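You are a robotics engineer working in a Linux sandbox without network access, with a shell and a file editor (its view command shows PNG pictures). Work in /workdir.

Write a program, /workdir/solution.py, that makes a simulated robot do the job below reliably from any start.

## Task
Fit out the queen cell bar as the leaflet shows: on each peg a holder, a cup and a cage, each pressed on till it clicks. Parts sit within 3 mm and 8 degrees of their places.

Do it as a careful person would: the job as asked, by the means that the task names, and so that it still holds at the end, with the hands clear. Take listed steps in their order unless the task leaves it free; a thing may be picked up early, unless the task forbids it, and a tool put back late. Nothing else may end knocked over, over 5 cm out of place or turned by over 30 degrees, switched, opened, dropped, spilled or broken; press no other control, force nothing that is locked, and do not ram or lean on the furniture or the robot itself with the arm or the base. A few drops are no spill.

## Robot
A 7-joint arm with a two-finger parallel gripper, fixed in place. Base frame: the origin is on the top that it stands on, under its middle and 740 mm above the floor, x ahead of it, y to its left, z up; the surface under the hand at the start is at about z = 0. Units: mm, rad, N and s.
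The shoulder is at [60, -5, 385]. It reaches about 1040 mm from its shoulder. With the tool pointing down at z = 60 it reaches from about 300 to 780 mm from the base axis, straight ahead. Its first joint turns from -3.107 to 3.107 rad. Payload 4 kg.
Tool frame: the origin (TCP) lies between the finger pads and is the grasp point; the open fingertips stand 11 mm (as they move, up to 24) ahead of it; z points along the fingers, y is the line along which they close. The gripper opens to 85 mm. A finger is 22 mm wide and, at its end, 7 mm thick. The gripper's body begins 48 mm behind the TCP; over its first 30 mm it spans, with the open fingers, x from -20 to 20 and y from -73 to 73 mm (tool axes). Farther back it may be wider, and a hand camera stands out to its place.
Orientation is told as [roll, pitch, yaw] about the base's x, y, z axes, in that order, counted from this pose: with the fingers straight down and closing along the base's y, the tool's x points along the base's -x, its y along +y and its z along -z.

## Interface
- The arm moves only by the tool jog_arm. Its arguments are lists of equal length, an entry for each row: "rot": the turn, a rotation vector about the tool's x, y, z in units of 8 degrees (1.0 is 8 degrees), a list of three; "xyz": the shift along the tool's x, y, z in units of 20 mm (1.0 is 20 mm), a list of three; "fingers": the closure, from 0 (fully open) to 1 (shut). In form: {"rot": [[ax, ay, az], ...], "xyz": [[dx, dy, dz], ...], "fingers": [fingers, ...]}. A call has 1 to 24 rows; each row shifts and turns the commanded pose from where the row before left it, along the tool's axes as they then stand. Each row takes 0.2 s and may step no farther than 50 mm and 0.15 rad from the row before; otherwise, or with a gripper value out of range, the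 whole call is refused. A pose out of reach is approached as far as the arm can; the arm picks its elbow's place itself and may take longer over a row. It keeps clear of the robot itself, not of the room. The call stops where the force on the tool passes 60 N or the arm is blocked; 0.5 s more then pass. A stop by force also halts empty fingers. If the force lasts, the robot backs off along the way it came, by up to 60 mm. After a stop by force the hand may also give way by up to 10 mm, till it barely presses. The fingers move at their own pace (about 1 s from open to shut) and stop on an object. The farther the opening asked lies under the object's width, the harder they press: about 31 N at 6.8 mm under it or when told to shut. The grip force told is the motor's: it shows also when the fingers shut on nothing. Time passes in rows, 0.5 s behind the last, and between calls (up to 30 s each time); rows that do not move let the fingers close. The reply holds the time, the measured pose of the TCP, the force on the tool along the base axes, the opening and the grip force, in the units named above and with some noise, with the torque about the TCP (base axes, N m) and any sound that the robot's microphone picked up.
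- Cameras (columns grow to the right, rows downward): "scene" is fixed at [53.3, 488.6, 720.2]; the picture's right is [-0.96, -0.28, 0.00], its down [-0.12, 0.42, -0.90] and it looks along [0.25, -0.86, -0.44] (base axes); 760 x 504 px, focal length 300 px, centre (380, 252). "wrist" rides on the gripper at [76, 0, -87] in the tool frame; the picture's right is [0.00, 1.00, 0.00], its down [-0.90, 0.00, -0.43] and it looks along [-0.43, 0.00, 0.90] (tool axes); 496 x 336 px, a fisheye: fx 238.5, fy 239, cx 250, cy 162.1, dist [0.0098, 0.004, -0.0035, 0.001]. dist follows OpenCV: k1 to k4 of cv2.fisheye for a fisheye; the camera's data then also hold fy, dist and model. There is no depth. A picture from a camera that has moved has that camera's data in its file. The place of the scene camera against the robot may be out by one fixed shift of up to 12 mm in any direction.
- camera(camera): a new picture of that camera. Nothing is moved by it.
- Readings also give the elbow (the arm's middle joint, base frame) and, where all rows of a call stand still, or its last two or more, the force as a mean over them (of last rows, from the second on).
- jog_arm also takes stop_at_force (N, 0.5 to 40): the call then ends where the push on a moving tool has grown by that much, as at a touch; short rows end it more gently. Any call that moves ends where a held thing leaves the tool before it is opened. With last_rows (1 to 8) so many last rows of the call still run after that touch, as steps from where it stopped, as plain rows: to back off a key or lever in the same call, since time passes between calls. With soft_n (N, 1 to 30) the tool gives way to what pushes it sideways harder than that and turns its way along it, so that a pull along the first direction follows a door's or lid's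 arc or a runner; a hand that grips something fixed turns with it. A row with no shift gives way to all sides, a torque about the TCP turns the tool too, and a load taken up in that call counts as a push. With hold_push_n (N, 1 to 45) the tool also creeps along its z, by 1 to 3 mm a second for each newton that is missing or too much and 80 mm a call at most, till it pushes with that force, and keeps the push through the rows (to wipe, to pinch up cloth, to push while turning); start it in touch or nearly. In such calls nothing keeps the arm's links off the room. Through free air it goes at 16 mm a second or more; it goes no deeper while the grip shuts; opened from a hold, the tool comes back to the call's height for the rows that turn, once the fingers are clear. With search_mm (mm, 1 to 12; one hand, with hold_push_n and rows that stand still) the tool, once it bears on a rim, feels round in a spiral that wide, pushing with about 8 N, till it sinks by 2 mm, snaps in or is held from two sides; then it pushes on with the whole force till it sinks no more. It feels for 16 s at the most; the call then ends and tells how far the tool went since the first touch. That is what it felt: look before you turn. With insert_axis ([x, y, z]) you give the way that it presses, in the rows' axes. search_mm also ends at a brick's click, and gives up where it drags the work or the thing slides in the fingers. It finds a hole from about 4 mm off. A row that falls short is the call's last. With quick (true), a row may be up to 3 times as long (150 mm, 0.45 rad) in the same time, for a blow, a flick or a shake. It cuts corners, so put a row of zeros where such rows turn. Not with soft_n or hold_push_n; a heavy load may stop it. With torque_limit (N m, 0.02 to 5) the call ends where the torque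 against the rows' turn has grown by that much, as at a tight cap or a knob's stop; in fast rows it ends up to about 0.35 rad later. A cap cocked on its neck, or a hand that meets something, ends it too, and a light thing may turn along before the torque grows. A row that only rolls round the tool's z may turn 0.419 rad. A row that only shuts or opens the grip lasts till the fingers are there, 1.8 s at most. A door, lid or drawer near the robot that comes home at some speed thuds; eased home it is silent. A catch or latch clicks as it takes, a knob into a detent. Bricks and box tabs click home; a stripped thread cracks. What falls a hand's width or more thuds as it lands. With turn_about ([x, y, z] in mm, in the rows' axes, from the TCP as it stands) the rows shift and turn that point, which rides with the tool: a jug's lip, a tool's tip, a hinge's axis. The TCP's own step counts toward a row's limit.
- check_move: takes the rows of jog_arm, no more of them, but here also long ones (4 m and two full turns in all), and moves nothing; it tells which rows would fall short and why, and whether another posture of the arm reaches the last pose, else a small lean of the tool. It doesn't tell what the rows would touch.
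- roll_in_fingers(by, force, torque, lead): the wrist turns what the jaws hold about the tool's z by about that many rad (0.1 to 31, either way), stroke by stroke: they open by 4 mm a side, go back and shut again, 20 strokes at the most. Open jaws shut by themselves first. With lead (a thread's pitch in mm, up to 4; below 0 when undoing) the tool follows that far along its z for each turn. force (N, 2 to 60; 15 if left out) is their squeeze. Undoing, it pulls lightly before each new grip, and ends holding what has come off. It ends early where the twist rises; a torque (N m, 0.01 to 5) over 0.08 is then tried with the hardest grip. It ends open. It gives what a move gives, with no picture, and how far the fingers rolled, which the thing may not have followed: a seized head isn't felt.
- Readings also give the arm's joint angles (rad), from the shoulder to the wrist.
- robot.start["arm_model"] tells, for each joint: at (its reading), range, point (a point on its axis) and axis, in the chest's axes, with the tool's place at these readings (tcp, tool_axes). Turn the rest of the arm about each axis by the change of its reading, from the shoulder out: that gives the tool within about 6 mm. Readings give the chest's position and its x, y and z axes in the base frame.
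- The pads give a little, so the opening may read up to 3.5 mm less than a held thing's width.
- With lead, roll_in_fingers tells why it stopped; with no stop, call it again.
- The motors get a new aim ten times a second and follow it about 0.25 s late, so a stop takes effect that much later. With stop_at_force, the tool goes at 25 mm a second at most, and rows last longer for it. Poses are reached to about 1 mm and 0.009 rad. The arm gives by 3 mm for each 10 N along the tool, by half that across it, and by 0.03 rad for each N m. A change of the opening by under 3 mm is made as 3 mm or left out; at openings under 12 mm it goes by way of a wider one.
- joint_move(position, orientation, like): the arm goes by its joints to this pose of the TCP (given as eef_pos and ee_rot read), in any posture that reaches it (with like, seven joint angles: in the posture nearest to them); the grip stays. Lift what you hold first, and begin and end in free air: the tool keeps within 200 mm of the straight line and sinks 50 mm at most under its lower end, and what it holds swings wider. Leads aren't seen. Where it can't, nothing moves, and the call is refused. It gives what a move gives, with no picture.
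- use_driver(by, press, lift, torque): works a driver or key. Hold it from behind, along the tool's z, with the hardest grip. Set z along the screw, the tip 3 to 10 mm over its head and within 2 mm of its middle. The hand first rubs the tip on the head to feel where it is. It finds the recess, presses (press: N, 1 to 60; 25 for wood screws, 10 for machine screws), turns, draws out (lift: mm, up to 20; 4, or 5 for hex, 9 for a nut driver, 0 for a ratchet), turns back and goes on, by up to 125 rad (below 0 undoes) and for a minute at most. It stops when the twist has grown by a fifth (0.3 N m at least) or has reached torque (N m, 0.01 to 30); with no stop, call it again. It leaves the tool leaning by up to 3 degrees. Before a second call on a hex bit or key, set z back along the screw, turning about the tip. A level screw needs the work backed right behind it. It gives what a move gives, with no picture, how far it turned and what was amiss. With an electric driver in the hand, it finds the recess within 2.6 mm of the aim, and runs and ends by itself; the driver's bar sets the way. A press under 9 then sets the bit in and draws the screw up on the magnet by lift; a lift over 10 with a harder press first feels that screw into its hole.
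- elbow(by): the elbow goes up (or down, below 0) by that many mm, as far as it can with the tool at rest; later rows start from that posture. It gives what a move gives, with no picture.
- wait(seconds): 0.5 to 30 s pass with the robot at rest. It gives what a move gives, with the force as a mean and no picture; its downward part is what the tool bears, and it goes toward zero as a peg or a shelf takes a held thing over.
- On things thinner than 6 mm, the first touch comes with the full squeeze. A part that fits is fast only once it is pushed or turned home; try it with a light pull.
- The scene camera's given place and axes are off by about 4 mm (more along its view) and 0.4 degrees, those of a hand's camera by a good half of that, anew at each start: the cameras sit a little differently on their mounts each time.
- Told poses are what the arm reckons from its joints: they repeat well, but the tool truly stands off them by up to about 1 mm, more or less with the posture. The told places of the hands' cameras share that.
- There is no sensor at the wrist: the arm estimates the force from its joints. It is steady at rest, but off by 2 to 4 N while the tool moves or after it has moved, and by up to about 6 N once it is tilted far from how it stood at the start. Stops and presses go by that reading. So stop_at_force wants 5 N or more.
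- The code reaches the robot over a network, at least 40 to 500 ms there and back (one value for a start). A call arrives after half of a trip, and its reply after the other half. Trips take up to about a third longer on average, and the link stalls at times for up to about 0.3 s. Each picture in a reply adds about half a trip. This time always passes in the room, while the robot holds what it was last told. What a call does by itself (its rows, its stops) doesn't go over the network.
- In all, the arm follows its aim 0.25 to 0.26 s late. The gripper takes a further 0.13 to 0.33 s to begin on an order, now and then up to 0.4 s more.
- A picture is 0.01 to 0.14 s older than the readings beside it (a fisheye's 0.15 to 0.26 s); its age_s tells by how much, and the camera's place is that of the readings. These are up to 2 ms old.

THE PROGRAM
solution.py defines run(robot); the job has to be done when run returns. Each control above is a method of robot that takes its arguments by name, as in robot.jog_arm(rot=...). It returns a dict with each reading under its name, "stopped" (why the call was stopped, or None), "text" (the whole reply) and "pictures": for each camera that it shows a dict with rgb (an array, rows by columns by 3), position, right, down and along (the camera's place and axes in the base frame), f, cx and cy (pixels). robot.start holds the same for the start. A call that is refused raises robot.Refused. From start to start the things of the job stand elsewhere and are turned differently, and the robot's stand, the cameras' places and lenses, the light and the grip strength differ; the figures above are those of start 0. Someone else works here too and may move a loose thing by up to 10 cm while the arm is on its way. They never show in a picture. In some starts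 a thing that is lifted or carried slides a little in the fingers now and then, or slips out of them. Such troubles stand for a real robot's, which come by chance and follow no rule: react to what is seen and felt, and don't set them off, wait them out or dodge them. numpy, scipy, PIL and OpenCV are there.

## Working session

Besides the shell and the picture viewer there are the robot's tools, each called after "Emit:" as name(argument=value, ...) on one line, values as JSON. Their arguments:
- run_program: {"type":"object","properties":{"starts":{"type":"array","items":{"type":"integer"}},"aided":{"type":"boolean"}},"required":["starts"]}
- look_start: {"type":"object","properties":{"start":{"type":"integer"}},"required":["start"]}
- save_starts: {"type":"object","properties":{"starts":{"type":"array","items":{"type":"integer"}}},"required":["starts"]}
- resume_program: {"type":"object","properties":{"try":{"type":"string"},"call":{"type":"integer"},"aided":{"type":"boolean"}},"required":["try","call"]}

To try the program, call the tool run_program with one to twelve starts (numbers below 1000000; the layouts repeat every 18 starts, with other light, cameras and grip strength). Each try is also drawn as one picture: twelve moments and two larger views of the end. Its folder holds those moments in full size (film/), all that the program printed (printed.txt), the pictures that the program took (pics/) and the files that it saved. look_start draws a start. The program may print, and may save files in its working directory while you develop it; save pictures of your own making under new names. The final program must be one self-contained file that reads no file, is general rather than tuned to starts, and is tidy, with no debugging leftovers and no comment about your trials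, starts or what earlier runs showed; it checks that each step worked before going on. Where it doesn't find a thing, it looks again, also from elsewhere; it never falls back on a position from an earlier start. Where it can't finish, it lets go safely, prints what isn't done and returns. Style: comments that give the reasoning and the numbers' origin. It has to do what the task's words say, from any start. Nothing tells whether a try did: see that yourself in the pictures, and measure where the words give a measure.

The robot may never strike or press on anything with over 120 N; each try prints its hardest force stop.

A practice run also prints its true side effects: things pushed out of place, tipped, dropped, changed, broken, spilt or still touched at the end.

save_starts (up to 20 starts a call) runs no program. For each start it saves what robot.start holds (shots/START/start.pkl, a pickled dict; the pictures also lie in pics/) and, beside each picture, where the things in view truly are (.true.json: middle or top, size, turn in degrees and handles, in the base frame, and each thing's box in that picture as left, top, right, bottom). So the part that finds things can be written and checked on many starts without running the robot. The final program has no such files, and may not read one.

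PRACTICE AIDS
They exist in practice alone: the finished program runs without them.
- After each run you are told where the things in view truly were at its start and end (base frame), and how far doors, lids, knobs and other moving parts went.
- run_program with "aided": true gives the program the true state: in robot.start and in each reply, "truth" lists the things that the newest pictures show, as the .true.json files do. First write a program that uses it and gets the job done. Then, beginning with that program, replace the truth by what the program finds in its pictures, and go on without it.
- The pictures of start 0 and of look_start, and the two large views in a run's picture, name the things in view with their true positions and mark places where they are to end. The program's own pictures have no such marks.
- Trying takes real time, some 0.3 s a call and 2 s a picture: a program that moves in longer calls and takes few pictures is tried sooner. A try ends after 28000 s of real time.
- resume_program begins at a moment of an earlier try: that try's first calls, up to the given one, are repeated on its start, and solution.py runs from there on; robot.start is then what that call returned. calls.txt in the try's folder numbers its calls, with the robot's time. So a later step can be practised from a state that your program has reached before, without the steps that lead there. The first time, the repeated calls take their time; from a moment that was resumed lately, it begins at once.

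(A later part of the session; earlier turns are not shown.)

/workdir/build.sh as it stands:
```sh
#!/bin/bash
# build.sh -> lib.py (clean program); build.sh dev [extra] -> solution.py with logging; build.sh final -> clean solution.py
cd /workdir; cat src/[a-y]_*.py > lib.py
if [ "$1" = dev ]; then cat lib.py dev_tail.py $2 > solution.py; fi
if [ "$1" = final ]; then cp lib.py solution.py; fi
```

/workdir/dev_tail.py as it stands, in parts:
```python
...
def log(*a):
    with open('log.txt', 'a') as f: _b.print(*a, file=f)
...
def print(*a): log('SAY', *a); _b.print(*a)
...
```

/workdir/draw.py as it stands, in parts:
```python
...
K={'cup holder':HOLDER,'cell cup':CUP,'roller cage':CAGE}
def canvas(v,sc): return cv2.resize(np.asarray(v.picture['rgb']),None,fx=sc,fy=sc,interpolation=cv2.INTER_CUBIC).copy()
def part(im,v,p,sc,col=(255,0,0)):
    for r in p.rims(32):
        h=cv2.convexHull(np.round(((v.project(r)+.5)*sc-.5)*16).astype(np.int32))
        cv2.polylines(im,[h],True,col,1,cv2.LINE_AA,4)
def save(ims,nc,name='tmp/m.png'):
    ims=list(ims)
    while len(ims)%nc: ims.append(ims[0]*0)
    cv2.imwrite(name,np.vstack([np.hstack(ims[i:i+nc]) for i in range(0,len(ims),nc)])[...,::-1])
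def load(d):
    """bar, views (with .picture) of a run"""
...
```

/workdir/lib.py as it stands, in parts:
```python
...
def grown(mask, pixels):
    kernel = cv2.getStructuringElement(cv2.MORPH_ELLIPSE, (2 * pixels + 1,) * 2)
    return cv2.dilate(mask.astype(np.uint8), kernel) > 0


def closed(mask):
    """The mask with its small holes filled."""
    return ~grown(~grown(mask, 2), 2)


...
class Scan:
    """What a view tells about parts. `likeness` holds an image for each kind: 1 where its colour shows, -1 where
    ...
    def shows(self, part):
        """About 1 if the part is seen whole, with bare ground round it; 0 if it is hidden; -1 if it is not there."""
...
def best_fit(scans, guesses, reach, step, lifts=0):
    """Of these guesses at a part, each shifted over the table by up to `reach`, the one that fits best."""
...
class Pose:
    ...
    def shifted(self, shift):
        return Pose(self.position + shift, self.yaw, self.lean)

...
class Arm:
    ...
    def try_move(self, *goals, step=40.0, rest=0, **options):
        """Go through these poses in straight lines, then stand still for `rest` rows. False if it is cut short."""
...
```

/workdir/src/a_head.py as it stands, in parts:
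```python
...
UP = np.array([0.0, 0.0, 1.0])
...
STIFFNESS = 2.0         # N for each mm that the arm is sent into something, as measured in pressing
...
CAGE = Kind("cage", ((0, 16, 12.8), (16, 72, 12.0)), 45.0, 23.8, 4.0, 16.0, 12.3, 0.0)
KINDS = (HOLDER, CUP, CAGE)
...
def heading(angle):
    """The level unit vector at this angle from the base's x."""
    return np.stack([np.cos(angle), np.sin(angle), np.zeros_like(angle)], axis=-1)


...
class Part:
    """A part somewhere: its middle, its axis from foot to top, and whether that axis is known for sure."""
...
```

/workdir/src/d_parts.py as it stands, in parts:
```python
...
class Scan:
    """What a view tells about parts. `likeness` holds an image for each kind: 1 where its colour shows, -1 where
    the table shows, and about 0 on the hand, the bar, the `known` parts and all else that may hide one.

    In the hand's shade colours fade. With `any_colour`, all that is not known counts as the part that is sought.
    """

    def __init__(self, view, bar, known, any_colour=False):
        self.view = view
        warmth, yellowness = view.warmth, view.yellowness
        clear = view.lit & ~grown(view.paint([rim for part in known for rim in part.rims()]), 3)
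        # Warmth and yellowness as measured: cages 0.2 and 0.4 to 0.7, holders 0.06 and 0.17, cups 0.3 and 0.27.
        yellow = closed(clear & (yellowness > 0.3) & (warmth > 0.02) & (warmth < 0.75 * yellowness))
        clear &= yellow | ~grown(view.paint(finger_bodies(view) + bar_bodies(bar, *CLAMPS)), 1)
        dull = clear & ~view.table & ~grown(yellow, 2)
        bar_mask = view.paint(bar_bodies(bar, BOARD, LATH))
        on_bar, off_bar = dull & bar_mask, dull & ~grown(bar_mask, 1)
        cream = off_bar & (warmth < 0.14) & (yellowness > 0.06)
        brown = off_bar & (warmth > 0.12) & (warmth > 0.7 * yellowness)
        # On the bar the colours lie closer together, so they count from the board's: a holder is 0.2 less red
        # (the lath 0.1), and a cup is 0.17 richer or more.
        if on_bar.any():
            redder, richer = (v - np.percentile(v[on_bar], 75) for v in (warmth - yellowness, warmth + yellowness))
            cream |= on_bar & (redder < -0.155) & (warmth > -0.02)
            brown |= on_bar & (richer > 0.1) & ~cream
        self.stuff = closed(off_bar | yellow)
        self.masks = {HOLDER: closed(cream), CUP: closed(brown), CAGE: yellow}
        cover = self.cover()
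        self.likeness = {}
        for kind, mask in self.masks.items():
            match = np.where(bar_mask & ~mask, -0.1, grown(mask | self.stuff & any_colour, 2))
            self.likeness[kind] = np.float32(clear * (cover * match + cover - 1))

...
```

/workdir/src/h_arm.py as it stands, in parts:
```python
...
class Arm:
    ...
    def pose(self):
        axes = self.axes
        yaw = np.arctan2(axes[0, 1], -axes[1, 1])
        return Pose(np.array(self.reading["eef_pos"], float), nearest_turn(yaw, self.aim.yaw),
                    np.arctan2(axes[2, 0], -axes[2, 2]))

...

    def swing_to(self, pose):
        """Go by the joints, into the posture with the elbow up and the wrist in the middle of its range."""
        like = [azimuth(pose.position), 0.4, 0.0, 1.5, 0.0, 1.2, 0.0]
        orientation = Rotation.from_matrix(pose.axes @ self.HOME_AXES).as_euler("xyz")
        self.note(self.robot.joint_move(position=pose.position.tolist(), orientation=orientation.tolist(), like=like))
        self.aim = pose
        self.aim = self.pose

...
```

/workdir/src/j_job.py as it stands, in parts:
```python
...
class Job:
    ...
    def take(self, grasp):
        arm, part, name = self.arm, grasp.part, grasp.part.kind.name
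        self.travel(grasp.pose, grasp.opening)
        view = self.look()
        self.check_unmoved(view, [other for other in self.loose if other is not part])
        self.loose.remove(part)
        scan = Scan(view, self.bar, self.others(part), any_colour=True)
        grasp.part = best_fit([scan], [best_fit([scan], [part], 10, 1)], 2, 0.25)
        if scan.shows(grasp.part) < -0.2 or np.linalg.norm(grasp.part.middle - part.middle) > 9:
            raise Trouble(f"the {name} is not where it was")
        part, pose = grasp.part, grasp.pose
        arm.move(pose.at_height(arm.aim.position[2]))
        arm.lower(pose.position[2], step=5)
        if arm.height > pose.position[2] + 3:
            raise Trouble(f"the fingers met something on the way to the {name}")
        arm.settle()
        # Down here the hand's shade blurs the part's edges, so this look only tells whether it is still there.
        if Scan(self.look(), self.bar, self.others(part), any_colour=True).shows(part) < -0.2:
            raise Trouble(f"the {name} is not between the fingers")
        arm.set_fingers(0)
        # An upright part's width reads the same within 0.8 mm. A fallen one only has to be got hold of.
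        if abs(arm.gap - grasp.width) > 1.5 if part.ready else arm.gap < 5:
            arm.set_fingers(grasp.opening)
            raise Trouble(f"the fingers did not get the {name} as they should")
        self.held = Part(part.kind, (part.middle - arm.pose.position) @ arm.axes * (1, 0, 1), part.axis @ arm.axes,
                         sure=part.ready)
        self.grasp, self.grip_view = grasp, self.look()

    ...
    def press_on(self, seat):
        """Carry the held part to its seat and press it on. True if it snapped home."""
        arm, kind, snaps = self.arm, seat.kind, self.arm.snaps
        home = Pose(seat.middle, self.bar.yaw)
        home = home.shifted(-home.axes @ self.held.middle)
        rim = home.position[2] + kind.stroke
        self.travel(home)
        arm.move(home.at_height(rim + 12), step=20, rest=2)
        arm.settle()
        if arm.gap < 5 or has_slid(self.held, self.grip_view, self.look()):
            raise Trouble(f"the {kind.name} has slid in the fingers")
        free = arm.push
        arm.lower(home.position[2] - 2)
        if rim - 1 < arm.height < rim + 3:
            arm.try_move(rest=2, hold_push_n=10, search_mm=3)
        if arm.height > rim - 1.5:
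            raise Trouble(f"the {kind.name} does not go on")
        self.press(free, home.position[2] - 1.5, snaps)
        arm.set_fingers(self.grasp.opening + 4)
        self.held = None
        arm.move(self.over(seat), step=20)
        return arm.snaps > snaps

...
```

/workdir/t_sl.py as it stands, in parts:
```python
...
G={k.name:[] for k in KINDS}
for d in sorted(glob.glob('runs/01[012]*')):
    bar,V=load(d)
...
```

```bash
cd /workdir && ./build.sh dev && python -c "import solution" && cat summ.py L && cat x13.py
```

```text
import sys,re,glob
for d in sorted(glob.glob(f'runs/{sys.argv[1]}*'),key=lambda d:int(d.split('start')[1])):
    L=open(d+'/log.txt').read().split('\n'); print('==',d); row=[]
    for l in L:
        if l.startswith(('TOUCH','PRESSED','SEARCHED')):
            v=re.findall(r'-?\d+\.\d*',l)
            row.append({'T':f" {l.split()[1][:2]}:",'P':'>','S':'S'}[l[0]]+v[2]+('' if l[0]!='P' or 'snap' in l else 'n'))
        elif l.startswith('THUMB '): row.append('/T'+re.findall(r'-?\d+\.\d*',l)[2]+('' if l.count('snap')>l.count('pop') else 'STILL-NOSNAP'))
        elif l.startswith(('TROUBLE','NOTE','Traceback')) or re.search('heard: (?!snap)|left|slid|slip|REFUSED|out of reach|blocked',l):
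            if row: print(''.join(row)); row=[]
            print('   ',re.sub(r' q \[[^]]*\]| \[[^]]*\](?= F)','',l)[:230])
    print(''.join(row))
#!/bin/bash
# L run_start from to
awk -v a=$2 -v b=$3 '$1 ~ /^[0-9]+$/ {n=$1} n>=a && n<=b' runs/$1/log.txt | sed 's/ q \[[^]]*\]//; s/the force on the tool changed by as much as was asked.*/TOUCH/' | cut -c1-${4:-210}

def experiment(robot):
    job = Job(robot); arm = job.arm
    job.first_survey()
    rng = np.random.default_rng(int(abs(job.bar.x*10)))
    todo = list(job.loose); n = 0
    for part in todo:
        cost, grasp = best_grasp(part, job.obstacles(but=part))
        if grasp is None: continue
        try: held = job.take(grasp)
        except Trouble as t: log('T', t); arm.set_fingers(40); arm.move(arm.aim.at_height(150)); continue
        n += 1
        along = rng.uniform(-130, 130); across = rng.choice([-24, 24]) if n % 4 == 0 else rng.choice([-1, 1]) * rng.uniform(70, 150)
        pose = Pose(job.bar.point(along, across, 50.0), job.bar.yaw, rng.uniform(-0.6, 0.9))
        try:
            job.travel(pose, held)
            if n % 4 == 0: arm.try_move(arm.aim.shifted(-30*UP), stop_at_force=6)
        except Trouble as t: log('T', t)
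        arm.set_fingers(50)
    arm.move(arm.aim.at_height(200)); arm.opening = 85
    job.travel(Pose(job.bar.point(-20, 0, 300.0), job.bar.yaw))
    T = {}
    for vp in ((-20, 0, 300, 0, 0),) + VIEWPOINTS:
        job.look_from(*vp)
        for t in SPY.truth:
            if t['name'] in ('cup holder', 'cell cup', 'roller cage') and all(np.linalg.norm(np.array(k) - t['centre']) > 6 for k in T): T[tuple(t['centre'])] = t
    for c, t in T.items():
        log('PART', t)
        c = np.array(c)
        for d in (-1.9, 0, 1.9):
            yaw = azimuth(c) + d
            pose = Pose(c + 50 * heading(yaw), yaw).at_height(96)
            if reachable(pose):
                try: job.travel(pose)
                except Trouble as e: log('T', e); continue
                job.look()
```

Emit:
run_program(starts=[12,15], aided=true)

```text
start 12: the program ran to its end; ended at 701 s after 354 calls; force stops 0; side effects: none; picture: runs/014_start12/film.png
truly, at the start (base frame, mm): cup holder middle [394.0, 517.0, 10.0], turned -118.0 degrees; cell cup middle [547.0, 277.0, 9.0], turned -145.0 degrees; roller cage middle [361.0, 184.0, 36.0], turned 112.0 degrees; cup holder middle [426.0, 276.0, 10.0], turned 74.0 degrees; cell cup middle [577.0, 325.0, 9.0], turned -48.0 degrees; roller cage middle [407.0, 210.0, 36.0], turned 174.0 degrees; cup holder middle [642.0, 407.0, 10.0], turned 150.0 degrees; cell cup middle [265.0, 115.0, 9.0], turned 38.0 degrees; roller cage middle [390.0, 134.0, 36.0], turned 149.0 degrees; cup holder middle [326.0, 569.0, 10.0], turned -107.0 degrees; cell cup middle [199.0, 69.0, 9.0], turned 38.0 degrees; roller cage middle [235.0, 204.0, 36.0], turned -127.0 degrees
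truly, at the end (base frame, mm): roller cage middle [436.0, 386.0, 76.0], turned 107.0 degrees; roller cage middle [359.0, 310.0, 76.0], turned -172.0 degrees; roller cage middle [397.0, 348.0, 76.0], turned -149.0 degrees; roller cage middle [321.0, 272.0, 76.0], turned -109.0 degrees; cell bar leaflet middle [567.0, 76.0, 133.0], turned -140.0 degrees
the holder does not go on; looking again
4 of 4 holders are on
4 of 4 cups are on
4 of 4 cages are on

start 15: the program ran to its end; ended at 762 s after 425 calls; force stops 0; side effects: none; picture: runs/014_start15/film.png
truly, at the start (base frame, mm): cup holder middle [557.0, 481.0, 10.0], turned -71.0 degrees; cell cup middle [252.0, 257.0, 9.0], turned 136.0 degrees; roller cage middle [363.0, 176.0, 36.0], turned -165.0 degrees; cup holder middle [629.0, 424.0, 10.0], turned 117.0 degrees; cell cup middle [275.0, 281.0, 9.0], turned 41.0 degrees; roller cage middle [170.0, 86.0, 36.0], turned 165.0 degrees; cup holder middle [540.0, 335.0, 10.0], turned -127.0 degrees; cell cup middle [464.0, 399.0, 9.0], turned 35.0 degrees; roller cage middle [295.0, 79.0, 36.0], turned -84.0 degrees; cup holder middle [442.0, 216.0, 10.0], turned -130.0 degrees; cell cup middle [587.0, 284.0, 9.0], turned 129.0 degrees; roller cage middle [444.0, 141.0, 36.0], turned -59.0 degrees; cell bar leaflet middle [640.0, 99.0, 133.0], turned -143.0 degrees
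truly, at the end (base frame, mm): roller cage middle [359.0, 239.0, 76.0], turned -111.0 degrees; cup holder middle [436.0, 316.0, 46.0], turned 124.0 degrees; roller cage middle [170.0, 86.0, 36.0], turned 165.0 degrees; cell cup middle [436.0, 316.0, 58.0], turned 15.0 degrees; roller cage middle [397.0, 277.0, 76.0], turned -59.0 degrees; roller cage middle [321.0, 201.0, 76.0], turned -34.0 degrees; cell bar leaflet middle [640.0, 99.0, 133.0], turned -143.0 degrees
the cage is not where it was; looking again
the cage is not where it was; looking again
the cage is not where it was; looking again
the cage is not where it was; looking again
the cage is not where it was; looking again
the cage is not where it was; looking again
Not done: the cage is not where it was
4 of 4 holders are on
4 of 4 cups are on
3 of 4 cages are on
```

```bash
cd /workdir && cat > summ.py <<'E'
import sys,re,glob
for d in sorted(glob.glob(f'runs/{sys.argv[1]}*'),key=lambda d:int(re.search(r'start(\d+)',d)[1])):
    L=open(d+'/log.txt').read().split('\n'); print('==',d); row=[]; n=0
    for l in L:
        if l[:1].isdigit(): n=l.split()[0]
        if l.startswith(('TOUCH','PRESSED')):
            v=re.findall(r'-?\d+\.\d*',l)
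            row.append({'T':f" {l.split()[1][:2]}:",'P':'>'}[l[0]]+v[2]+('' if l[0]!='P' or l.split()[2]=='1' else 'n'+l.split()[2]))
        elif l.startswith('THUMB '): row.append('/'+l)
        elif l.startswith('PUT '): row.append(' put')
        elif l.startswith(('SAY','EXAMINED','DROP','Traceback')) and ' are on' not in l or re.search('heard: (?!snap)|left|slid|slip|REFUSED|out of reach|blocked|spiral',l):
            if row: print(''.join(row)); row=[]
            print('   ',n,re.sub(r' q \[[^]]*\]| \[[^]]*\](?= F)','',l)[:230])
    print(''.join(row))
E
python summ.py 014; grep -n -E "^(MAP|TAKE)" runs/014_start15/log.txt | tail -8 | cut -c1-260
```

```text
== runs/014_start12
    38 SAY the holder does not go on; looking again
 put
    65 EXAMINED holder[308. 404.  10.][ 0.  0. 10.]S
 ho:4.>-0.1 ho:6.4>-0.3 ho:6.3>-0.1 put ho:6.3>-0. cu:1.4>0.3 cu:4.2>0.3 put cu:1.1>-0.3 put cu:1.3>-0.1 ca:1.1>-0.1 ca:1.2>0.1 ca:1.2>-0.1 ca:1.1>-0.3
== runs/014_start15
 ho:6.>0. ho:6.>-0.1 ho:5.9>-0.1 put ho:6.3>-0.1 cu:1.5>0. cu:1.>-0.1 cu:3.5>-0.1 cu:3.9>0. ca:1.4>0. ca:1.2>-0.1 put ca:1.4>-0.1
    278 SAY the cage is not where it was; looking again
    300 EXAMINED cage[170.2  86.6  36. ][ 0.  0. 10.]S
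    302 SAY the cage is not where it was; looking again
    324 EXAMINED cage[170.2  86.7  36. ][ 0.  0. 10.]S
    326 SAY the cage is not where it was; looking again
    348 EXAMINED cage[169.9  86.9  36. ][ 0.  0. 10.]S
    350 SAY the cage is not where it was; looking again
    372 EXAMINED cage[170.3  86.9  36. ][ 0.  0. 10.]S
    374 SAY the cage is not where it was; looking again
    396 EXAMINED cage[170.   86.4  36. ][ 0.  0. 10.]S
    398 SAY the cage is not where it was; looking again
    420 EXAMINED cage[169.9  86.4  36. ][ 0.  0. 10.]S
    422 SAY Not done: the cage is not where it was

405:MAP Frame(x=np.float64(586.4490311896296), y=np.float64(177.6418826479385), yaw=np.float64(0.6283185307179586)) [cage[170.9  86.9  36. ][ 0.  0. 10.]]
415:TAKE G(cage[169.9  86.9  36. ][ 0.  0. 10.]S [ 18.3 -30.    0. ] 0.0 )
434:MAP Frame(x=np.float64(586.4490311896296), y=np.float64(177.6418826479385), yaw=np.float64(0.6283185307179586)) [cage[171.3  86.9  36. ][ 0.  0. 10.]]
444:TAKE G(cage[170.3  86.9  36. ][ 0.  0. 10.]S [ 18.2 -30.    0. ] 0.0 )
463:MAP Frame(x=np.float64(586.4490311896296), y=np.float64(177.6418826479385), yaw=np.float64(0.6283185307179586)) [cage[171.   86.4  36. ][ 0.  0. 10.]]
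473:TAKE G(cage[170.   86.4  36. ][ 0.  0. 10.]S [ 18.1 -30.    0. ] 0.0 )
492:MAP Frame(x=np.float64(586.4490311896296), y=np.float64(177.6418826479385), yaw=np.float64(0.6283185307179586)) [cage[170.9  86.4  36. ][ 0.  0. 10.]]
502:TAKE G(cage[169.9  86.4  36. ][ 0.  0. 10.]S [ 18.2 -30.    0. ] 0.0 )
```

```bash
cd /workdir && ./L 014_start12 28 45; ./L 014_start15 274 279; cat draw.py data.py
```

```text
28 take>look PIC 12 [('cup holder', [394.0, 517.0, 10.0], 0, [0.0, 20.0])]
29 take 1 t64 [395.0, 517.5, 107.6] [0.0, 0.0, -2.139] F [1.3, 1.1, 1.3] o 37.2 0.0 
30 take 16 t68 [395.0, 517.2, 30.7] [0.0, 0.0, -2.139] F [-0.3, 0.8, -0.2] o 37.2 0.1 
31 take>settle 2 t69 [395.0, 517.1, 29.8] [0.0, 0.0, -2.149] F [-0.6, 0.9, 0.6] o 37.2 0.0 
32 take>look PIC 13 [('cup holder', [394.0, 517.0, 10.0], 0, [0.0, 20.0])]
33 take>set_fingers 3 t72 [395.1, 517.1, 29.9] [0.0, 0.0, -2.149] F [-0.8, 0.9, 0.8] o 18.9 38.0 
34 take>look PIC 14 [('cup holder', [395.0, 516.0, 10.0], 0, [0.0, 20.0])]
HELD holder[394.6 516.5  10. ][ 0.  0. 10.]S holder[-0.8 -0.  19.9][  0.   0. -10.]S
35 press_on>travel 18 t77 [321.5, 272.1, 113.6] [0.002, 0.004, -2.354] F [1.2, 0.1, 0.5] o 18.9 37.8 
36 press_on 4 t78 [321.2, 271.4, 85.3] [0.002, 0.002, -2.354] F [1.6, -0.2, 0.3] o 18.9 37.9 
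37 press_on>look PIC 15 [('cup holder', [321.0, 271.0, 65.0], 0, [55.0, 75.0])]
38 press_on 23 t83 [321.3, 272.2, 72.9] [0.002, 0.004, -2.354] F [0.5, 2.1, 2.5] o 18.9 37.4 stopped in row 16: TOUCH
SAY the holder does not go on; looking again
39 free_hand>put_down>travel 11 t88 [308.6, 404.9, 113.9] [0.0, 0.004, -2.12] F [-1.0, 0.4, 0.1] o 18.3 37.8 
40 free_hand>put_down>look PIC 16 [('cup holder', [308.0, 404.0, 93.0], 0, [83.0, 103.0])]
41 free_hand>put_down 16 t92 [308.2, 405.1, 36.9] [0.002, 0.004, -2.12] F [-0.6, 0.1, 0.1] o 18.3 37.9 
42 free_hand>put_down 13 t96 [308.4, 405.0, 31.0] [0.002, 0.004, -2.12] F [1.6, 0.5, 0.8] o 18.3 37.6 stopped in row 12: TOUCH
43 free_hand>put_down>set_fingers 3 t98 [308.4, 405.1, 30.9] [0.002, 0.004, -2.12] F [1.0, 0.9, 0.7] o 37.5 0.1 
PUT holder[308. 404.  10.][ 0.  0. 10.]
44 look_from>travel 7 t100 [307.6, 403.7, 299.9] [0.0, 0.004, -2.12] F [0.0, 1.1, 1.3] o 38.1 0.0 
45 look_from>travel 7 t103 [363.9, 313.6, 299.3] [0.002, 0.004, -2.356] F [1.0, 0.3, 1.0] o 85.2 0.1 
274 press_on>press 3 t449 [399.3, 278.9, 109.5] [-0.002, 0.0, -2.358] F [0.6, -1.6, 4.5] o 23.5 32.9 
PRESSED cage 1 [ 1.1 -0.5 -0.1]
275 press_on>set_fingers 3 t452 [399.4, 278.7, 109.5] [-0.004, 0.0, -2.358] F [0.7, -0.2, -0.3] o 41.6 0.1 
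276 press_on 3 t453 [398.4, 278.9, 160.1] [-0.003, 0.002, -2.358] F [-0.4, 0.1, -1.1] o 41.6 0.1 
TAKE G(cage[171.3  87.1  36. ][ 0.  0. 10.]S [ 18. -30.   0.] 0.0 )
277 take>travel 12 t456 [183.3, 91.4, 149.6] [-0.002, -0.52, -2.826] F [0.5, -0.2, 0.5] o 37.6 0.1 
278 take>look PIC 64 [('roller cage', [170.0, 86.0, 36.0], 0, [0.0, 72.0])]
SAY the cage is not where it was; looking again
279 look_from>travel 4 t458 [182.5, 90.6, 300.3] [0.0, -0.513, -2.826] F [1.1, 0.6, 1.1] o 37.6 0.1 
import numpy as np, cv2, pickle
from lib import *
from data import seq
np.set_printoptions(precision=2,suppress=True,linewidth=200)
K={'cup holder':HOLDER,'cell cup':CUP,'roller cage':CAGE}
def canvas(v,sc): return cv2.resize(np.asarray(v.picture['rgb']),None,fx=sc,fy=sc,interpolation=cv2.INTER_CUBIC).copy()
def part(im,v,p,sc,col=(255,0,0)):
    for r in p.rims(32):
        h=cv2.convexHull(np.round(((v.project(r)+.5)*sc-.5)*16).astype(np.int32))
        cv2.polylines(im,[h],True,col,1,cv2.LINE_AA,4)
def save(ims,nc,name='tmp/m.png'):
    ims=list(ims)
    while len(ims)%nc: ims.append(ims[0]*0)
    cv2.imwrite(name,np.vstack([np.hstack(ims[i:i+nc]) for i in range(0,len(ims),nc)])[...,::-1])
def load(d):
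    """bar, views (with .picture) of a run"""
    if not d.startswith('runs'): d='runs/'+d
    W=[p for p in seq(d) if p.get('model')=='fisheye']
    CAL=pickle.load(open('cal2.pkl','rb'))
    if d in CAL: bar,m,tool=CAL[d]
    else: bar,m,tool=pickle.load(open(d+'/cal.pkl','rb'))
    V=[]
    for p in W:
        v=HandView(p,m,tool,p['opening']); v.picture=p; v.who=p['who']; v.truth=p['truth'] or []; v.call=p['call']; V.append(v)
    return Frame(*bar),V
def crop(v,p,im=None,sc=1,size=150):
    s=int((2.6*p.kind.height if p.kind is not CAGE else 110)*v.focal[0]/np.linalg.norm(p.middle-v.position))*sc
    return cv2.resize(cv2.getRectSubPix(canvas(v,sc) if im is None else im,(s,s),tuple((v.project(p.middle)+.5)*sc-.5)),(size,size),interpolation=cv2.INTER_AREA)
import pickle,glob,numpy as np
def survey(s): return pickle.load(open(f'/workdir/runs/00{6 if s<9 else 7}_start{s}/pics.pkl','rb'))
def truth(P):
    T={}
    for p in P:
        for t in p['truth']: T[(t['name'],tuple(t['centre']))]=t
    return list(T.values())
def seq(d):
    P=[]
    with open(d+'/pics.seq','rb') as f:
        while True:
            try: P.append(pickle.load(f))
            except EOFError: return P
```

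```bash
cd /workdir && cat > t1.py <<'E'
from draw import *
bar,V=load('014_start15')
v=[v for v in V if v.call==278][0]
p=Part(CAGE,np.array([171.3,87.1,36]),UP)
scan=Scan(v,bar,[],any_colour=True)
q=best_fit([scan],[best_fit([scan],[p],10,1)],2,.25)
print(q.middle,scan.shows(q),scan.shows(p))
im=canvas(v,2); part(im,v,p,2); part(im,v,q,2,(0,0,255))
l=cv2.resize(np.uint8((scan.likeness[CAGE]+1)*127),None,fx=2,fy=2)
save([im,np.dstack([l]*3)],2)
E
python t1.py
```

```text
[159.8   83.35  36.  ] 0.42528735632183906 0.7023109264573151
```

View /workdir/tmp/m.png

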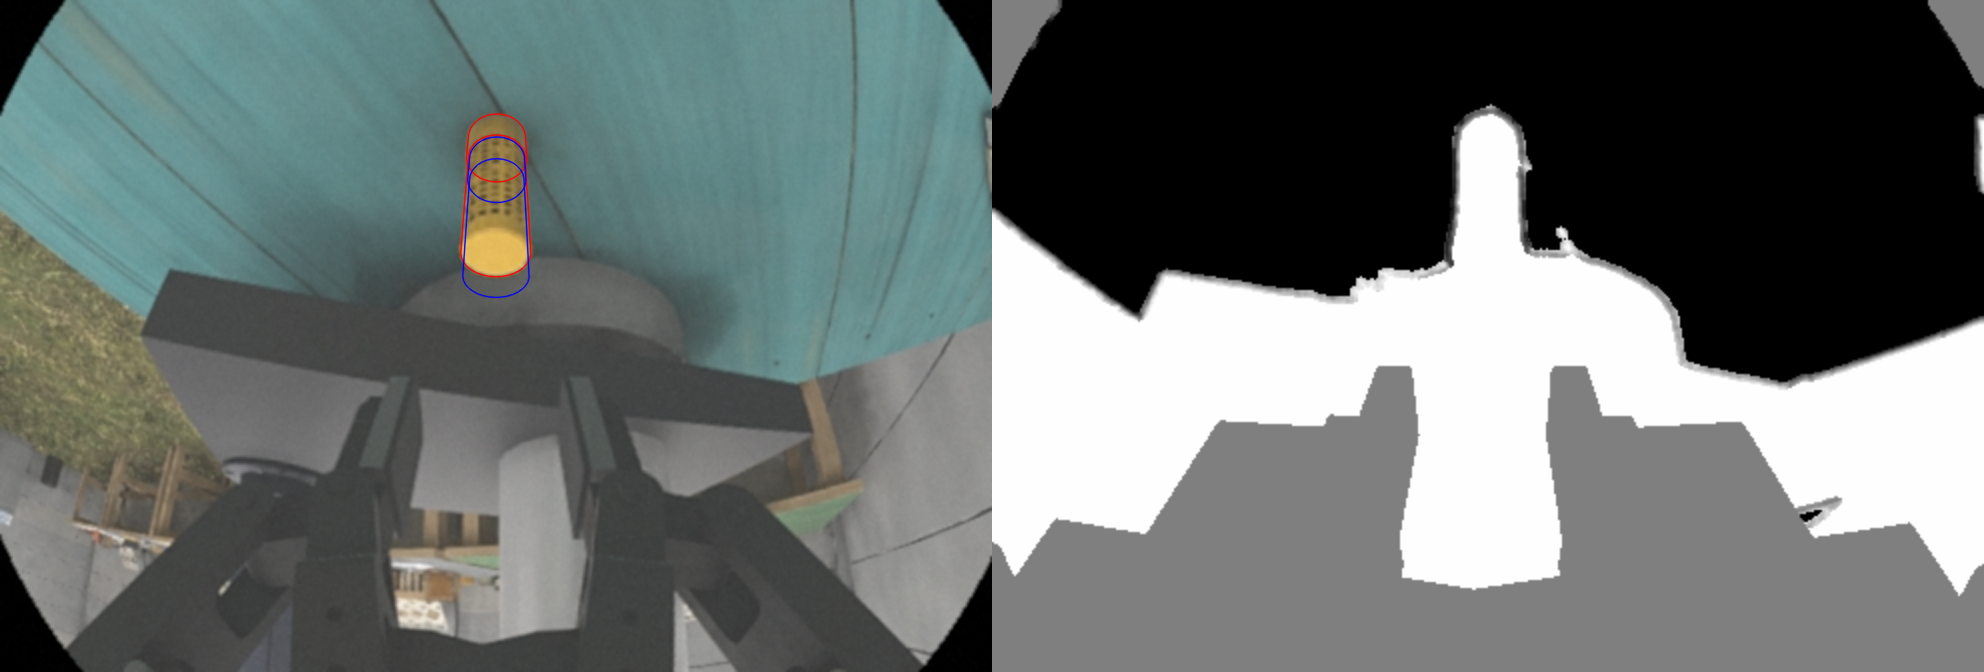

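```bash
cd /workdir && cat t_acc.py; cat det.sh; ls runs
```

```text
from draw import *
import glob,re
R=[];ims=[]
def others(): return [Part(K[t['name']],np.array(t['centre']),UP) for t in pic.truth if t['name'] in K and np.linalg.norm(oh-t['centre'])>8]
def show():
    for s,p in ((hs,h),(cs,c)):
        im=canvas(s.view,3); part(im,s.view,p,3); ims.extend([crop(s.view,p,im,3,170),crop(s.view,p,np.uint8(np.dstack([s.likeness[p.kind]*127+128]*3)),1,170)])
for d in sorted(glob.glob('runs/01[12]*')):
    bar,V=load(d); L=open(d+'/log.txt').read().split('\n'); byc={v.call:v for v in V}
    pic=None
    for l in L:
        m=re.match(r'(\d+) \S+ PIC',l)
        if m and int(m.group(1)) in byc: pic=byc[int(m.group(1))]
        f=lambda: np.array(re.search(r'\[(.*?)\]',l).group(1).split(),float)
        if l.startswith('HOVER'):
            kind={k.name:k for k in KINDS}[l.split()[1]]; oh=f(); hs=Scan(pic,bar,others(),True)
            h=best_fit([hs],[Part(kind,oh+(2,-2,0),UP)],10,0.25)
        if l.startswith('CLOSE'):
            cs=Scan(pic,bar,others(),True); oc=f(); c=best_fit([cs],[h],3,0.25); b=c if cs.shows(c)>0.4 else h; X=pic.tool_axes[:,0]; Y=pic.tool_axes[:,1]
            sh=(hs.shows(h),cs.shows(c))
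            if min(sh)<0.2: print(d[9:],pic.call,kind.name,np.array(sh),l); (-0.7<min(sh)<0) and show()
        if l.startswith('PRESSED') and 'snap' in l:
            along=f()@heading(bar.yaw)
            R.append((int(d.split('start')[1]),KINDS.index(kind),along,along+(oh-oc)@X,along+(h.middle-oc)@X,along+(c.middle-oc)@X,along+(b.middle-oc)@X,(c.middle-h.middle)@Y))
            if max(map(abs,R[-1][4:6]))>1.8: print('OFF',d[9:],pic.call,np.array(R[-1])); show()
save(ims,8);R=np.array(R); np.save('tmp/R.npy',R)
print('cols: old close, old hover, new hover, new close, both, dy')
for k in range(3):
    r=R[R[:,1]==k][:,2:]; print(KINDS[k].name,'mean',r.mean(0),'std',r.std(0),'max',np.abs(r).max(0))
./build.sh; export OMP_NUM_THREADS=1; (python t_det.py '013*' '012*' > tmp/a.txt & python t_det.py '010*' '011*' > tmp/b.txt; wait; cat tmp/a.txt tmp/b.txt | sed -E 's/ (ho|cu|ca)0\.[3-7][LV]? FALSE\[[^]]*\]//g; s/ (ho|cu|ca)[3-9]\.[0-9][LV]?\/[012]( |$)/ /g;s/ (ho|cu|ca)[3-9]\.[0-9][LV]?\/[012]( |$)/ /g')
002_start1
003_start0
004_start0
005_start0
006_start0
006_start1
006_start2
006_start3
006_start4
006_start5
006_start6
006_start7
006_start8
007_start10
007_start11
007_start12
007_start13
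007_start14
007_start15
007_start16
007_start17
007_start9
008_start2
009_start1
010_start0
010_start2
010_start3
010_start4
010_start5
010_start6
011_start10
011_start11
011_start2
011_start7
011_start8
011_start9
012_start12
012_start13
012_start14
012_start15
012_start16
012_start17
013_start0
013_start12
013_start16
013_start9
014_start12
014_start15
```

```bash
cd /workdir && cat > t_acc2.py <<'E'
from draw import *
import glob,re
R=[]
def others(): return [Part(K[t['name']],np.array(t['centre']),UP) for t in pic.truth if t['name'] in K and np.linalg.norm(oh-t['centre'])>8]
for d in sorted(glob.glob('runs/01[012]*')):
    bar,V=load(d); L=open(d+'/log.txt').read().split('\n'); byc={v.call:v for v in V}
    pic=None
    for l in L:
        m=re.match(r'(\d+) \S+ PIC',l)
        if m and int(m.group(1)) in byc: pic=byc[int(m.group(1))]
        f=lambda: np.array(re.search(r'\[(.*?)\]',l).group(1).split(),float)
        if l.startswith('HOVER'):
            kind={k.name:k for k in KINDS}[l.split()[1]]; oh=f(); H=[];S=[]
            for a in (True,False):
                hs=Scan(pic,bar,others(),a); h=best_fit([hs],[best_fit([hs],[Part(kind,oh+(2,-2,0),UP)],10,1)],2,.25); H.append(h); S.append(hs.shows(h))
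            hp=pic
        if l.startswith('CLOSE'):
            oc=f(); X=pic.tool_axes[:,0]; Y=pic.tool_axes[:,1]; S.append(Scan(pic,bar,others()).shows(H[1]))
        if l.startswith('PRESSED') and 'snap' in l:
            along=f()@heading(bar.yaw)
            R.append((int(d.split('start')[1]),KINDS.index(kind),*[along+(h.middle-oc)@X for h in H],(H[1].middle-H[0].middle)@Y,*S[:3]))
            if max(map(abs,R[-1][2:5]))>1.8 or min(S)<-0.1: print('OFF',d[5:],hp.call,np.array(R[-1]))
R=np.array(R)
for k in range(3):
    r=R[R[:,1]==k][:,2:]; print(KINDS[k].name,len(r),'mean',r.mean(0),'std',r.std(0),'max',np.abs(r).max(0)[:3],'min',r.min(0)[3:])
E
python t_acc2.py
```

```text
holder 72 mean [0.3  0.33 0.   0.92 0.92 0.83] std [0.51 0.51 0.02 0.03 0.03 0.07] max [1.78 1.78 0.17] min [0.85 0.86 0.64]
cup 60 mean [ 0.13  0.13 -0.    0.93  0.93  0.76] std [0.68 0.67 0.03 0.04 0.04 0.21] max [1.6  1.6  0.21] min [0.81 0.81 0.  ]
cage 65 mean [ 0.41  0.26 -0.06  0.9   0.88  0.79] std [0.48 0.58 0.1  0.09 0.11 0.21] max [1.41 1.47 0.34] min [0.45 0.45 0.  ]
```

```bash
cd /workdir && python - <<'E'
import re
def sub(f,a,b,n=1):
    s=open(f).read(); assert s.count(a)>=1,(f,a); open(f,'w').write(s.replace(a,b))
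sub('src/d_parts.py','''all else that may hide one.

    In the hand's shade colours fade. With `any_colour`, all that is not known counts as the part that is sought.
    """
''','''all else that may hide one."""
''')
sub('src/d_parts.py','known, any_colour=False)','known)')
sub('src/d_parts.py','grown(mask | self.stuff & any_colour, 2)','grown(mask, 2)')
sub('src/j_job.py',', any_colour=True','')
sub('src/j_job.py','''        if rim - 1 < arm.height < rim + 3:
            arm.try_move(rest=2, hold_push_n=10, search_mm=3)
        if arm.height > rim - 1.5:
''','''        # A part that is off by more than its chamfer stops on the rim, and has to feel for the way in.
        if -1.3 < arm.height - rim < 3:
            arm.try_move(rest=2, hold_push_n=10, search_mm=3)
        if -1.3 < arm.height - rim:
''')
E
cat > ed.py <<'E'
def sub(f,a,b):
    f='/workdir/src/'+f; s=open(f).read(); assert s.count(a)==1,(f,s.count(a),a); open(f,'w').write(s.replace(a,b))
E
./build.sh dev; grep -n "search" runs/01[012]*/log.txt | head -3 | cut -c1-600;  grep -h "spiral\|first touch" runs/01[012]*/log.txt | sed 's/ q \[[^]]*\]//' | cut -c1-400 | head
```

```text
41 press_on 2 t86 [370.5, -33.6, 67.6] [0.042, 0.03, -3.136] F [-1.4, 1.2, 0.7] o 18.4 21.0 the tool went since the first touch: [-0.6, 1.3, -4.3] | stopped in row 2: it sank and bears again, or is held from two sides; the commanded pose is now the measured one
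66 press_on 2 t132 [422.6, -35.2, 67.8] [-0.013, -0.011, -3.134] F [0.3, 1.0, -0.3] o 19.6 21.3 the tool went since the first touch: [-0.2, -0.2, -3.6] | stopped in row 2: it sank and bears again, or is held from two sides; the commanded pose is now the measured one
40 press_on 2 t78 [419.7, 16.1, 68.2] [0.017, 0.01, 3.114] F [1.1, -1.6, 1.5] o 18.9 20.2 the tool went since the first touch: [-0.5, 0.4, -3.5] | stopped in row 2: it sank and bears again, or is held from two sides; the commanded pose is now the measured one
65 press_on 2 t123 [472.4, 114.3, 67.7] [-0.012, -0.003, 3.134] F [-2.9, 3.0, -1.4] o 18.8 17.0 the tool went since the first touch: [0.0, -0.3, -4.9] | heard: snap | stopped in row 2: it sank and bears again, or is held from two sides; the commanded pose is now the measured one
103 press_on 2 t186 [479.5, -33.7, 67.9] [0.035, -0.028, -3.098] F [-0.1, 0.7, 1.3] o 18.9 28.0 the tool went since the first touch: [1.7, 1.1, -4.1] | stopped in row 2: it sank and bears again, or is held from two sides; the commanded pose is now the measured one
128 press_on 2 t210 [527.8, 15.4, 67.7] [0.003, -0.004, -3.124] F [-2.9, -3.0, 8.7] o 19.6 40.8 the tool went since the first touch: [0.2, 0.2, -5.1] | heard: snap
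41 press_on 2 t80 [417.3, 113.4, 71.0] [-0.033, 0.035, 3.129] F [0.4, -3.4, 0.6] o 18.8 27.0 the tool went since the first touch: [-1.7, -1.4, -2.5] | stopped in row 2: it sank and bears again, or is held from two sides; the commanded pose is now the measured one
318 press_on 2 t581 [436.0, 386.3, 89.4] [0.002, 0.005, -2.365] F [2.2, 3.0, 9.7] o 9.6 38.0 the tool went since the first touch: [0.8, 0.0, -0.6]
449 press_on 2 t827 [434.9, 385.4, 110.2] [0.0, 0.011, -2.363] F [2.8, 1.9, 6.7] o 23.2 38.1 the tool went since the first touch: [-0.3, -1.3, -0.3]
108 press_on 2 t215 [525.8, 114.9, 68.2] [0.026, 0.032, 3.11] F [-0.7, 2.0, 6.5] o 19.2 41.5 the tool went since the first touch: [-1.0, 0.7, -3.9]
```

```bash
cd /workdir && python - <<'E'
from ed import sub
sub('j_job.py','''            arm.try_move(rest=2, hold_push_n=10, search_mm=3)
''','''            arm.feel_in()
''')
sub('h_arm.py','''    def swing_to(self, pose):''','''    def feel_in(self, push=10):
        """Circle on a rim till the tool sinks in. Unless the robot ends that by itself, the push stays on."""
        if self.try_move(rest=2, hold_push_n=push, search_mm=3):
            self.aim = self.pose.shifted(-push / STIFFNESS * UP)

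    def swing_to(self, pose):''')
E
./build.sh dev
```

```text
(no output)
```

Emit:
run_program(starts=[15,0,3,4,5,6], aided=true)

```text
start 15: the program ran to its end; ended at 526 s after 308 calls; force stops 0; side effects: none; picture: runs/015_start15/film.png
truly, at the start (base frame, mm): cup holder middle [557.0, 481.0, 10.0], turned -71.0 degrees; cell cup middle [252.0, 257.0, 9.0], turned 136.0 degrees; roller cage middle [363.0, 176.0, 36.0], turned -165.0 degrees; cup holder middle [629.0, 424.0, 10.0], turned 117.0 degrees; cell cup middle [275.0, 281.0, 9.0], turned 41.0 degrees; roller cage middle [170.0, 86.0, 36.0], turned 165.0 degrees; cup holder middle [540.0, 335.0, 10.0], turned -127.0 degrees; cell cup middle [464.0, 399.0, 9.0], turned 35.0 degrees; roller cage middle [295.0, 79.0, 36.0], turned -84.0 degrees; cup holder middle [442.0, 216.0, 10.0], turned -130.0 degrees; cell cup middle [587.0, 284.0, 9.0], turned 129.0 degrees; roller cage middle [444.0, 141.0, 36.0], turned -59.0 degrees; cell bar leaflet middle [640.0, 99.0, 133.0], turned -143.0 degrees
truly, at the end (base frame, mm): roller cage middle [359.0, 239.0, 76.0], turned -113.0 degrees; roller cage middle [435.0, 316.0, 76.0], turned -167.0 degrees; roller cage middle [397.0, 277.0, 76.0], turned -59.0 degrees; roller cage middle [321.0, 201.0, 76.0], turned -34.0 degrees; cell bar leaflet middle [640.0, 99.0, 133.0], turned -143.0 degrees
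4 of 4 holders are on
4 of 4 cups are on
4 of 4 cages are on

start 0: the program ran to its end; ended at 509 s after 293 calls; force stops 0; side effects: none; picture: runs/015_start0/film.png
truly, at the start (base frame, mm): cup holder middle [733.0, 55.0, 10.0], turned 11.0 degrees; cell cup middle [457.0, -27.0, 9.0], turned -177.0 degrees; roller cage middle [580.0, 245.0, 36.0], turned -145.0 degrees; cup holder middle [573.0, -95.0, 10.0], turned 79.0 degrees; cell cup middle [337.0, 168.0, 9.0], turned -147.0 degrees; roller cage middle [277.0, -24.0, 36.0], turned -58.0 degrees; cup holder middle [753.0, -161.0, 10.0], turned 99.0 degrees; cell cup middle [591.0, -21.0, 9.0], turned 2.0 degrees; roller cage middle [393.0, 130.0, 36.0], turned -149.0 degrees; cup holder middle [620.0, -90.0, 10.0], turned 119.0 degrees; cell cup middle [377.0, -75.0, 9.0], turned 54.0 degrees; roller cage middle [457.0, 15.0, 36.0], turned -81.0 degrees; cell bar leaflet middle [497.0, -254.0, 133.0], turned -176.0 degrees
truly, at the end (base frame, mm): roller cage middle [473.0, 65.0, 76.0], turned -170.0 degrees; roller cage middle [581.0, 65.0, 76.0], turned -52.0 degrees; roller cage middle [419.0, 65.0, 76.0], turned -169.0 degrees; roller cage middle [528.0, 65.0, 76.0], turned -3.0 degrees; cell bar leaflet middle [497.0, -254.0, 133.0], turned -176.0 degrees
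Not done: a part that was fitted seems to have come loose
4 of 4 holders are on
4 of 4 cups are on
4 of 4 cages are on

start 3: the program ran to its end; ended at 588 s after 315 calls; force stops 0; side effects: none; picture: runs/015_start3/film.png
truly, at the start (base frame, mm): cup holder middle [215.0, 515.0, 10.0], turned 63.0 degrees; cell cup middle [501.0, 555.0, 9.0], turned -147.0 degrees; roller cage middle [280.0, 541.0, 36.0], turned 97.0 degrees; cup holder middle [530.0, 531.0, 10.0], turned 130.0 degrees; cell cup middle [299.0, 315.0, 9.0], turned 12.0 degrees; roller cage middle [264.0, 226.0, 36.0], turned 15.0 degrees; cup holder middle [397.0, 401.0, 10.0], turned 175.0 degrees; cell cup middle [333.0, 558.0, 9.0], turned -81.0 degrees; roller cage middle [163.0, 207.0, 36.0], turned 77.0 degrees; cup holder middle [435.0, 545.0, 10.0], turned -23.0 degrees; cell cup middle [225.0, 191.0, 9.0], turned -92.0 degrees; roller cage middle [415.0, 346.0, 36.0], turned 173.0 degrees; cell bar leaflet middle [595.0, 252.0, 133.0], turned -135.0 degrees
truly, at the end (base frame, mm): roller cage middle [327.0, 419.0, 76.0], turned 73.0 degrees; roller cage middle [250.0, 342.0, 76.0], turned 13.0 degrees; roller cage middle [365.0, 457.0, 76.0], turned 110.0 degrees; roller cage middle [289.0, 380.0, 76.0], turned 173.0 degrees; cell bar leaflet middle [595.0, 252.0, 133.0], turned -135.0 degrees
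4 of 4 holders are on
4 of 4 cups are on
4 of 4 cages are on

start 4: the program ran to its end; ended at 652 s after 371 calls; force stops 0; side effects: none; picture: runs/015_start4/film.png
truly, at the start (base frame, mm): cup holder middle [627.0, -116.0, 10.0], turned 78.0 degrees; roller cage middle [308.0, 39.0, 36.0], turned 12.0 degrees; cup holder middle [544.0, -70.0, 10.0], turned 54.0 degrees; cell cup middle [336.0, -99.0, 9.0], turned 53.0 degrees; roller cage middle [521.0, 101.0, 36.0], turned -174.0 degrees; cup holder middle [690.0, 79.0, 10.0], turned -142.0 degrees; cell cup middle [608.0, -37.0, 9.0], turned -100.0 degrees; roller cage middle [283.0, -130.0, 36.0], turned 31.0 degrees; cup holder middle [717.0, -7.0, 10.0], turned 27.0 degrees; cell cup middle [526.0, -124.0, 9.0], turned 178.0 degrees; roller cage middle [470.0, -118.0, 36.0], turned -29.0 degrees; cell bar leaflet middle [513.0, -315.0, 133.0], turned 178.0 degrees; grafting tool middle [99.0, -260.0, 4.0], turned -156.0 degrees
truly, at the end (base frame, mm): roller cage middle [581.0, 15.0, 76.0], turned -10.0 degrees; roller cage middle [419.0, 15.0, 76.0], turned 172.0 degrees; roller cage middle [527.0, 15.0, 76.0], turned 63.0 degrees; roller cage middle [473.0, 15.0, 76.0], turned -16.0 degrees; cell bar leaflet middle [513.0, -315.0, 133.0], turned 178.0 degrees
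the holder is not between the fingers; looking again
the fingers met something on the way to the holder; looking again
4 of 4 holders are on
4 of 4 cups are on
4 of 4 cages are on

start 5: the program ran to its end; ended at 693 s after 326 calls; force stops 0; side effects: none; picture: runs/015_start5/film.png
truly, at the start (base frame, mm): cup holder middle [616.0, -51.0, 10.0], turned 169.0 degrees; cell cup middle [684.0, 35.0, 9.0], turned -125.0 degrees; roller cage middle [461.0, 214.0, 36.0], turned 135.0 degrees; cup holder middle [809.0, 124.0, 10.0], turned 2.0 degrees; cell cup middle [514.0, 235.0, 9.0], turned 135.0 degrees; roller cage middle [193.0, 221.0, 36.0], turned -94.0 degrees; cup holder middle [737.0, 181.0, 10.0], turned -45.0 degrees; cell cup middle [446.0, -75.0, 9.0], turned -143.0 degrees; roller cage middle [293.0, 159.0, 36.0], turned 145.0 degrees; cup holder middle [696.0, -66.0, 10.0], turned -90.0 degrees; cell cup middle [431.0, 343.0, 9.0], turned 18.0 degrees; roller cage middle [490.0, 291.0, 36.0], turned -73.0 degrees; cell bar leaflet middle [447.0, -221.0, 133.0], turned -179.0 degrees
truly, at the end (base frame, mm): cup holder middle [473.0, 115.0, 46.0], turned 176.0 degrees; cell cup middle [684.0, 35.0, 9.0], turned -125.0 degrees; roller cage middle [461.0, 214.0, 36.0], turned 135.0 degrees; cup holder middle [581.0, 115.0, 46.0], turned -5.0 degrees; cell cup middle [514.0, 235.0, 9.0], turned 135.0 degrees; roller cage middle [193.0, 221.0, 36.0], turned -94.0 degrees; cup holder middle [419.0, 115.0, 46.0], turned -61.0 degrees; cell cup middle [446.0, -75.0, 9.0], turned -143.0 degrees; roller cage middle [293.0, 159.0, 36.0], turned 145.0 degrees; cup holder middle [527.0, 115.0, 46.0], turned -83.0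 degrees; cell cup middle [431.0, 343.0, 9.0], turned 18.0 degrees; roller cage middle [490.0, 291.0, 36.0], turned -73.0 degrees; cell bar leaflet middle [447.0, -221.0, 133.0], turned -179.0 degrees
a move was cut short (stopped in row 19: the held thing left the tool; the commanded pose is now the measured one); looking again
the fingers met something on the way to the cup; looking again
the fingers met something on the way to the cup; looking again
the fingers met something on the way to the cup; looking again
the fingers met something on the way to the cup; looking again
the fingers met something on the way to the cup; looking again
the fingers met something on the way to the cup; looking again
Not done: the fingers met something on the way to the cup
4 of 4 holders are on
0 of 4 cups are on
0 of 4 cages are on

start 6: the program ran to its end; ended at 946 s after 421 calls; force stops 0; side effects: none; picture: runs/015_start6/film.png
truly, at the start (base frame, mm): cup holder middle [695.0, 38.0, 10.0], turned -175.0 degrees; cell cup middle [573.0, -118.0, 9.0], turned -81.0 degrees; roller cage middle [435.0, 120.0, 36.0], turned -97.0 degrees; cup holder middle [540.0, -14.0, 10.0], turned 128.0 degrees; cell cup middle [408.0, 12.0, 9.0], turned -28.0 degrees; roller cage middle [207.0, 2.0, 36.0], turned 85.0 degrees; cup holder middle [742.0, -114.0, 10.0], turned 133.0 degrees; cell cup middle [689.0, 128.0, 9.0], turned -3.0 degrees; roller cage middle [506.0, 119.0, 36.0], turned -46.0 degrees; cup holder middle [630.0, -62.0, 10.0], turned -170.0 degrees; cell cup middle [465.0, -36.0, 9.0], turned -32.0 degrees; roller cage middle [290.0, 7.0, 36.0], turned 30.0 degrees; cell bar leaflet middle [486.0, -294.0, 133.0], turned -180.0 degrees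; bee candy tin middle [870.0, -250.0, 30.0], turned 168.0 degrees
truly, at the end (base frame, mm): roller cage middle [423.0, 65.0, 76.0], turned -113.0 degrees; roller cage middle [531.0, 65.0, 76.0], turned 83.0 degrees; roller cage middle [369.0, 65.0, 76.0], turned -62.0 degrees; roller cage middle [477.0, 65.0, 76.0], turned 37.0 degrees; cell bar leaflet middle [486.0, -294.0, 133.0], turned -180.0 degrees
the holder is not between the fingers; looking again
a move was cut short (stopped in row 9: the held thing left the tool; the commanded pose is now the measured one); looking again
the holder is not where it seemed to be; looking again
4 of 4 holders are on
4 of 4 cups are on
4 of 4 cages are on
```

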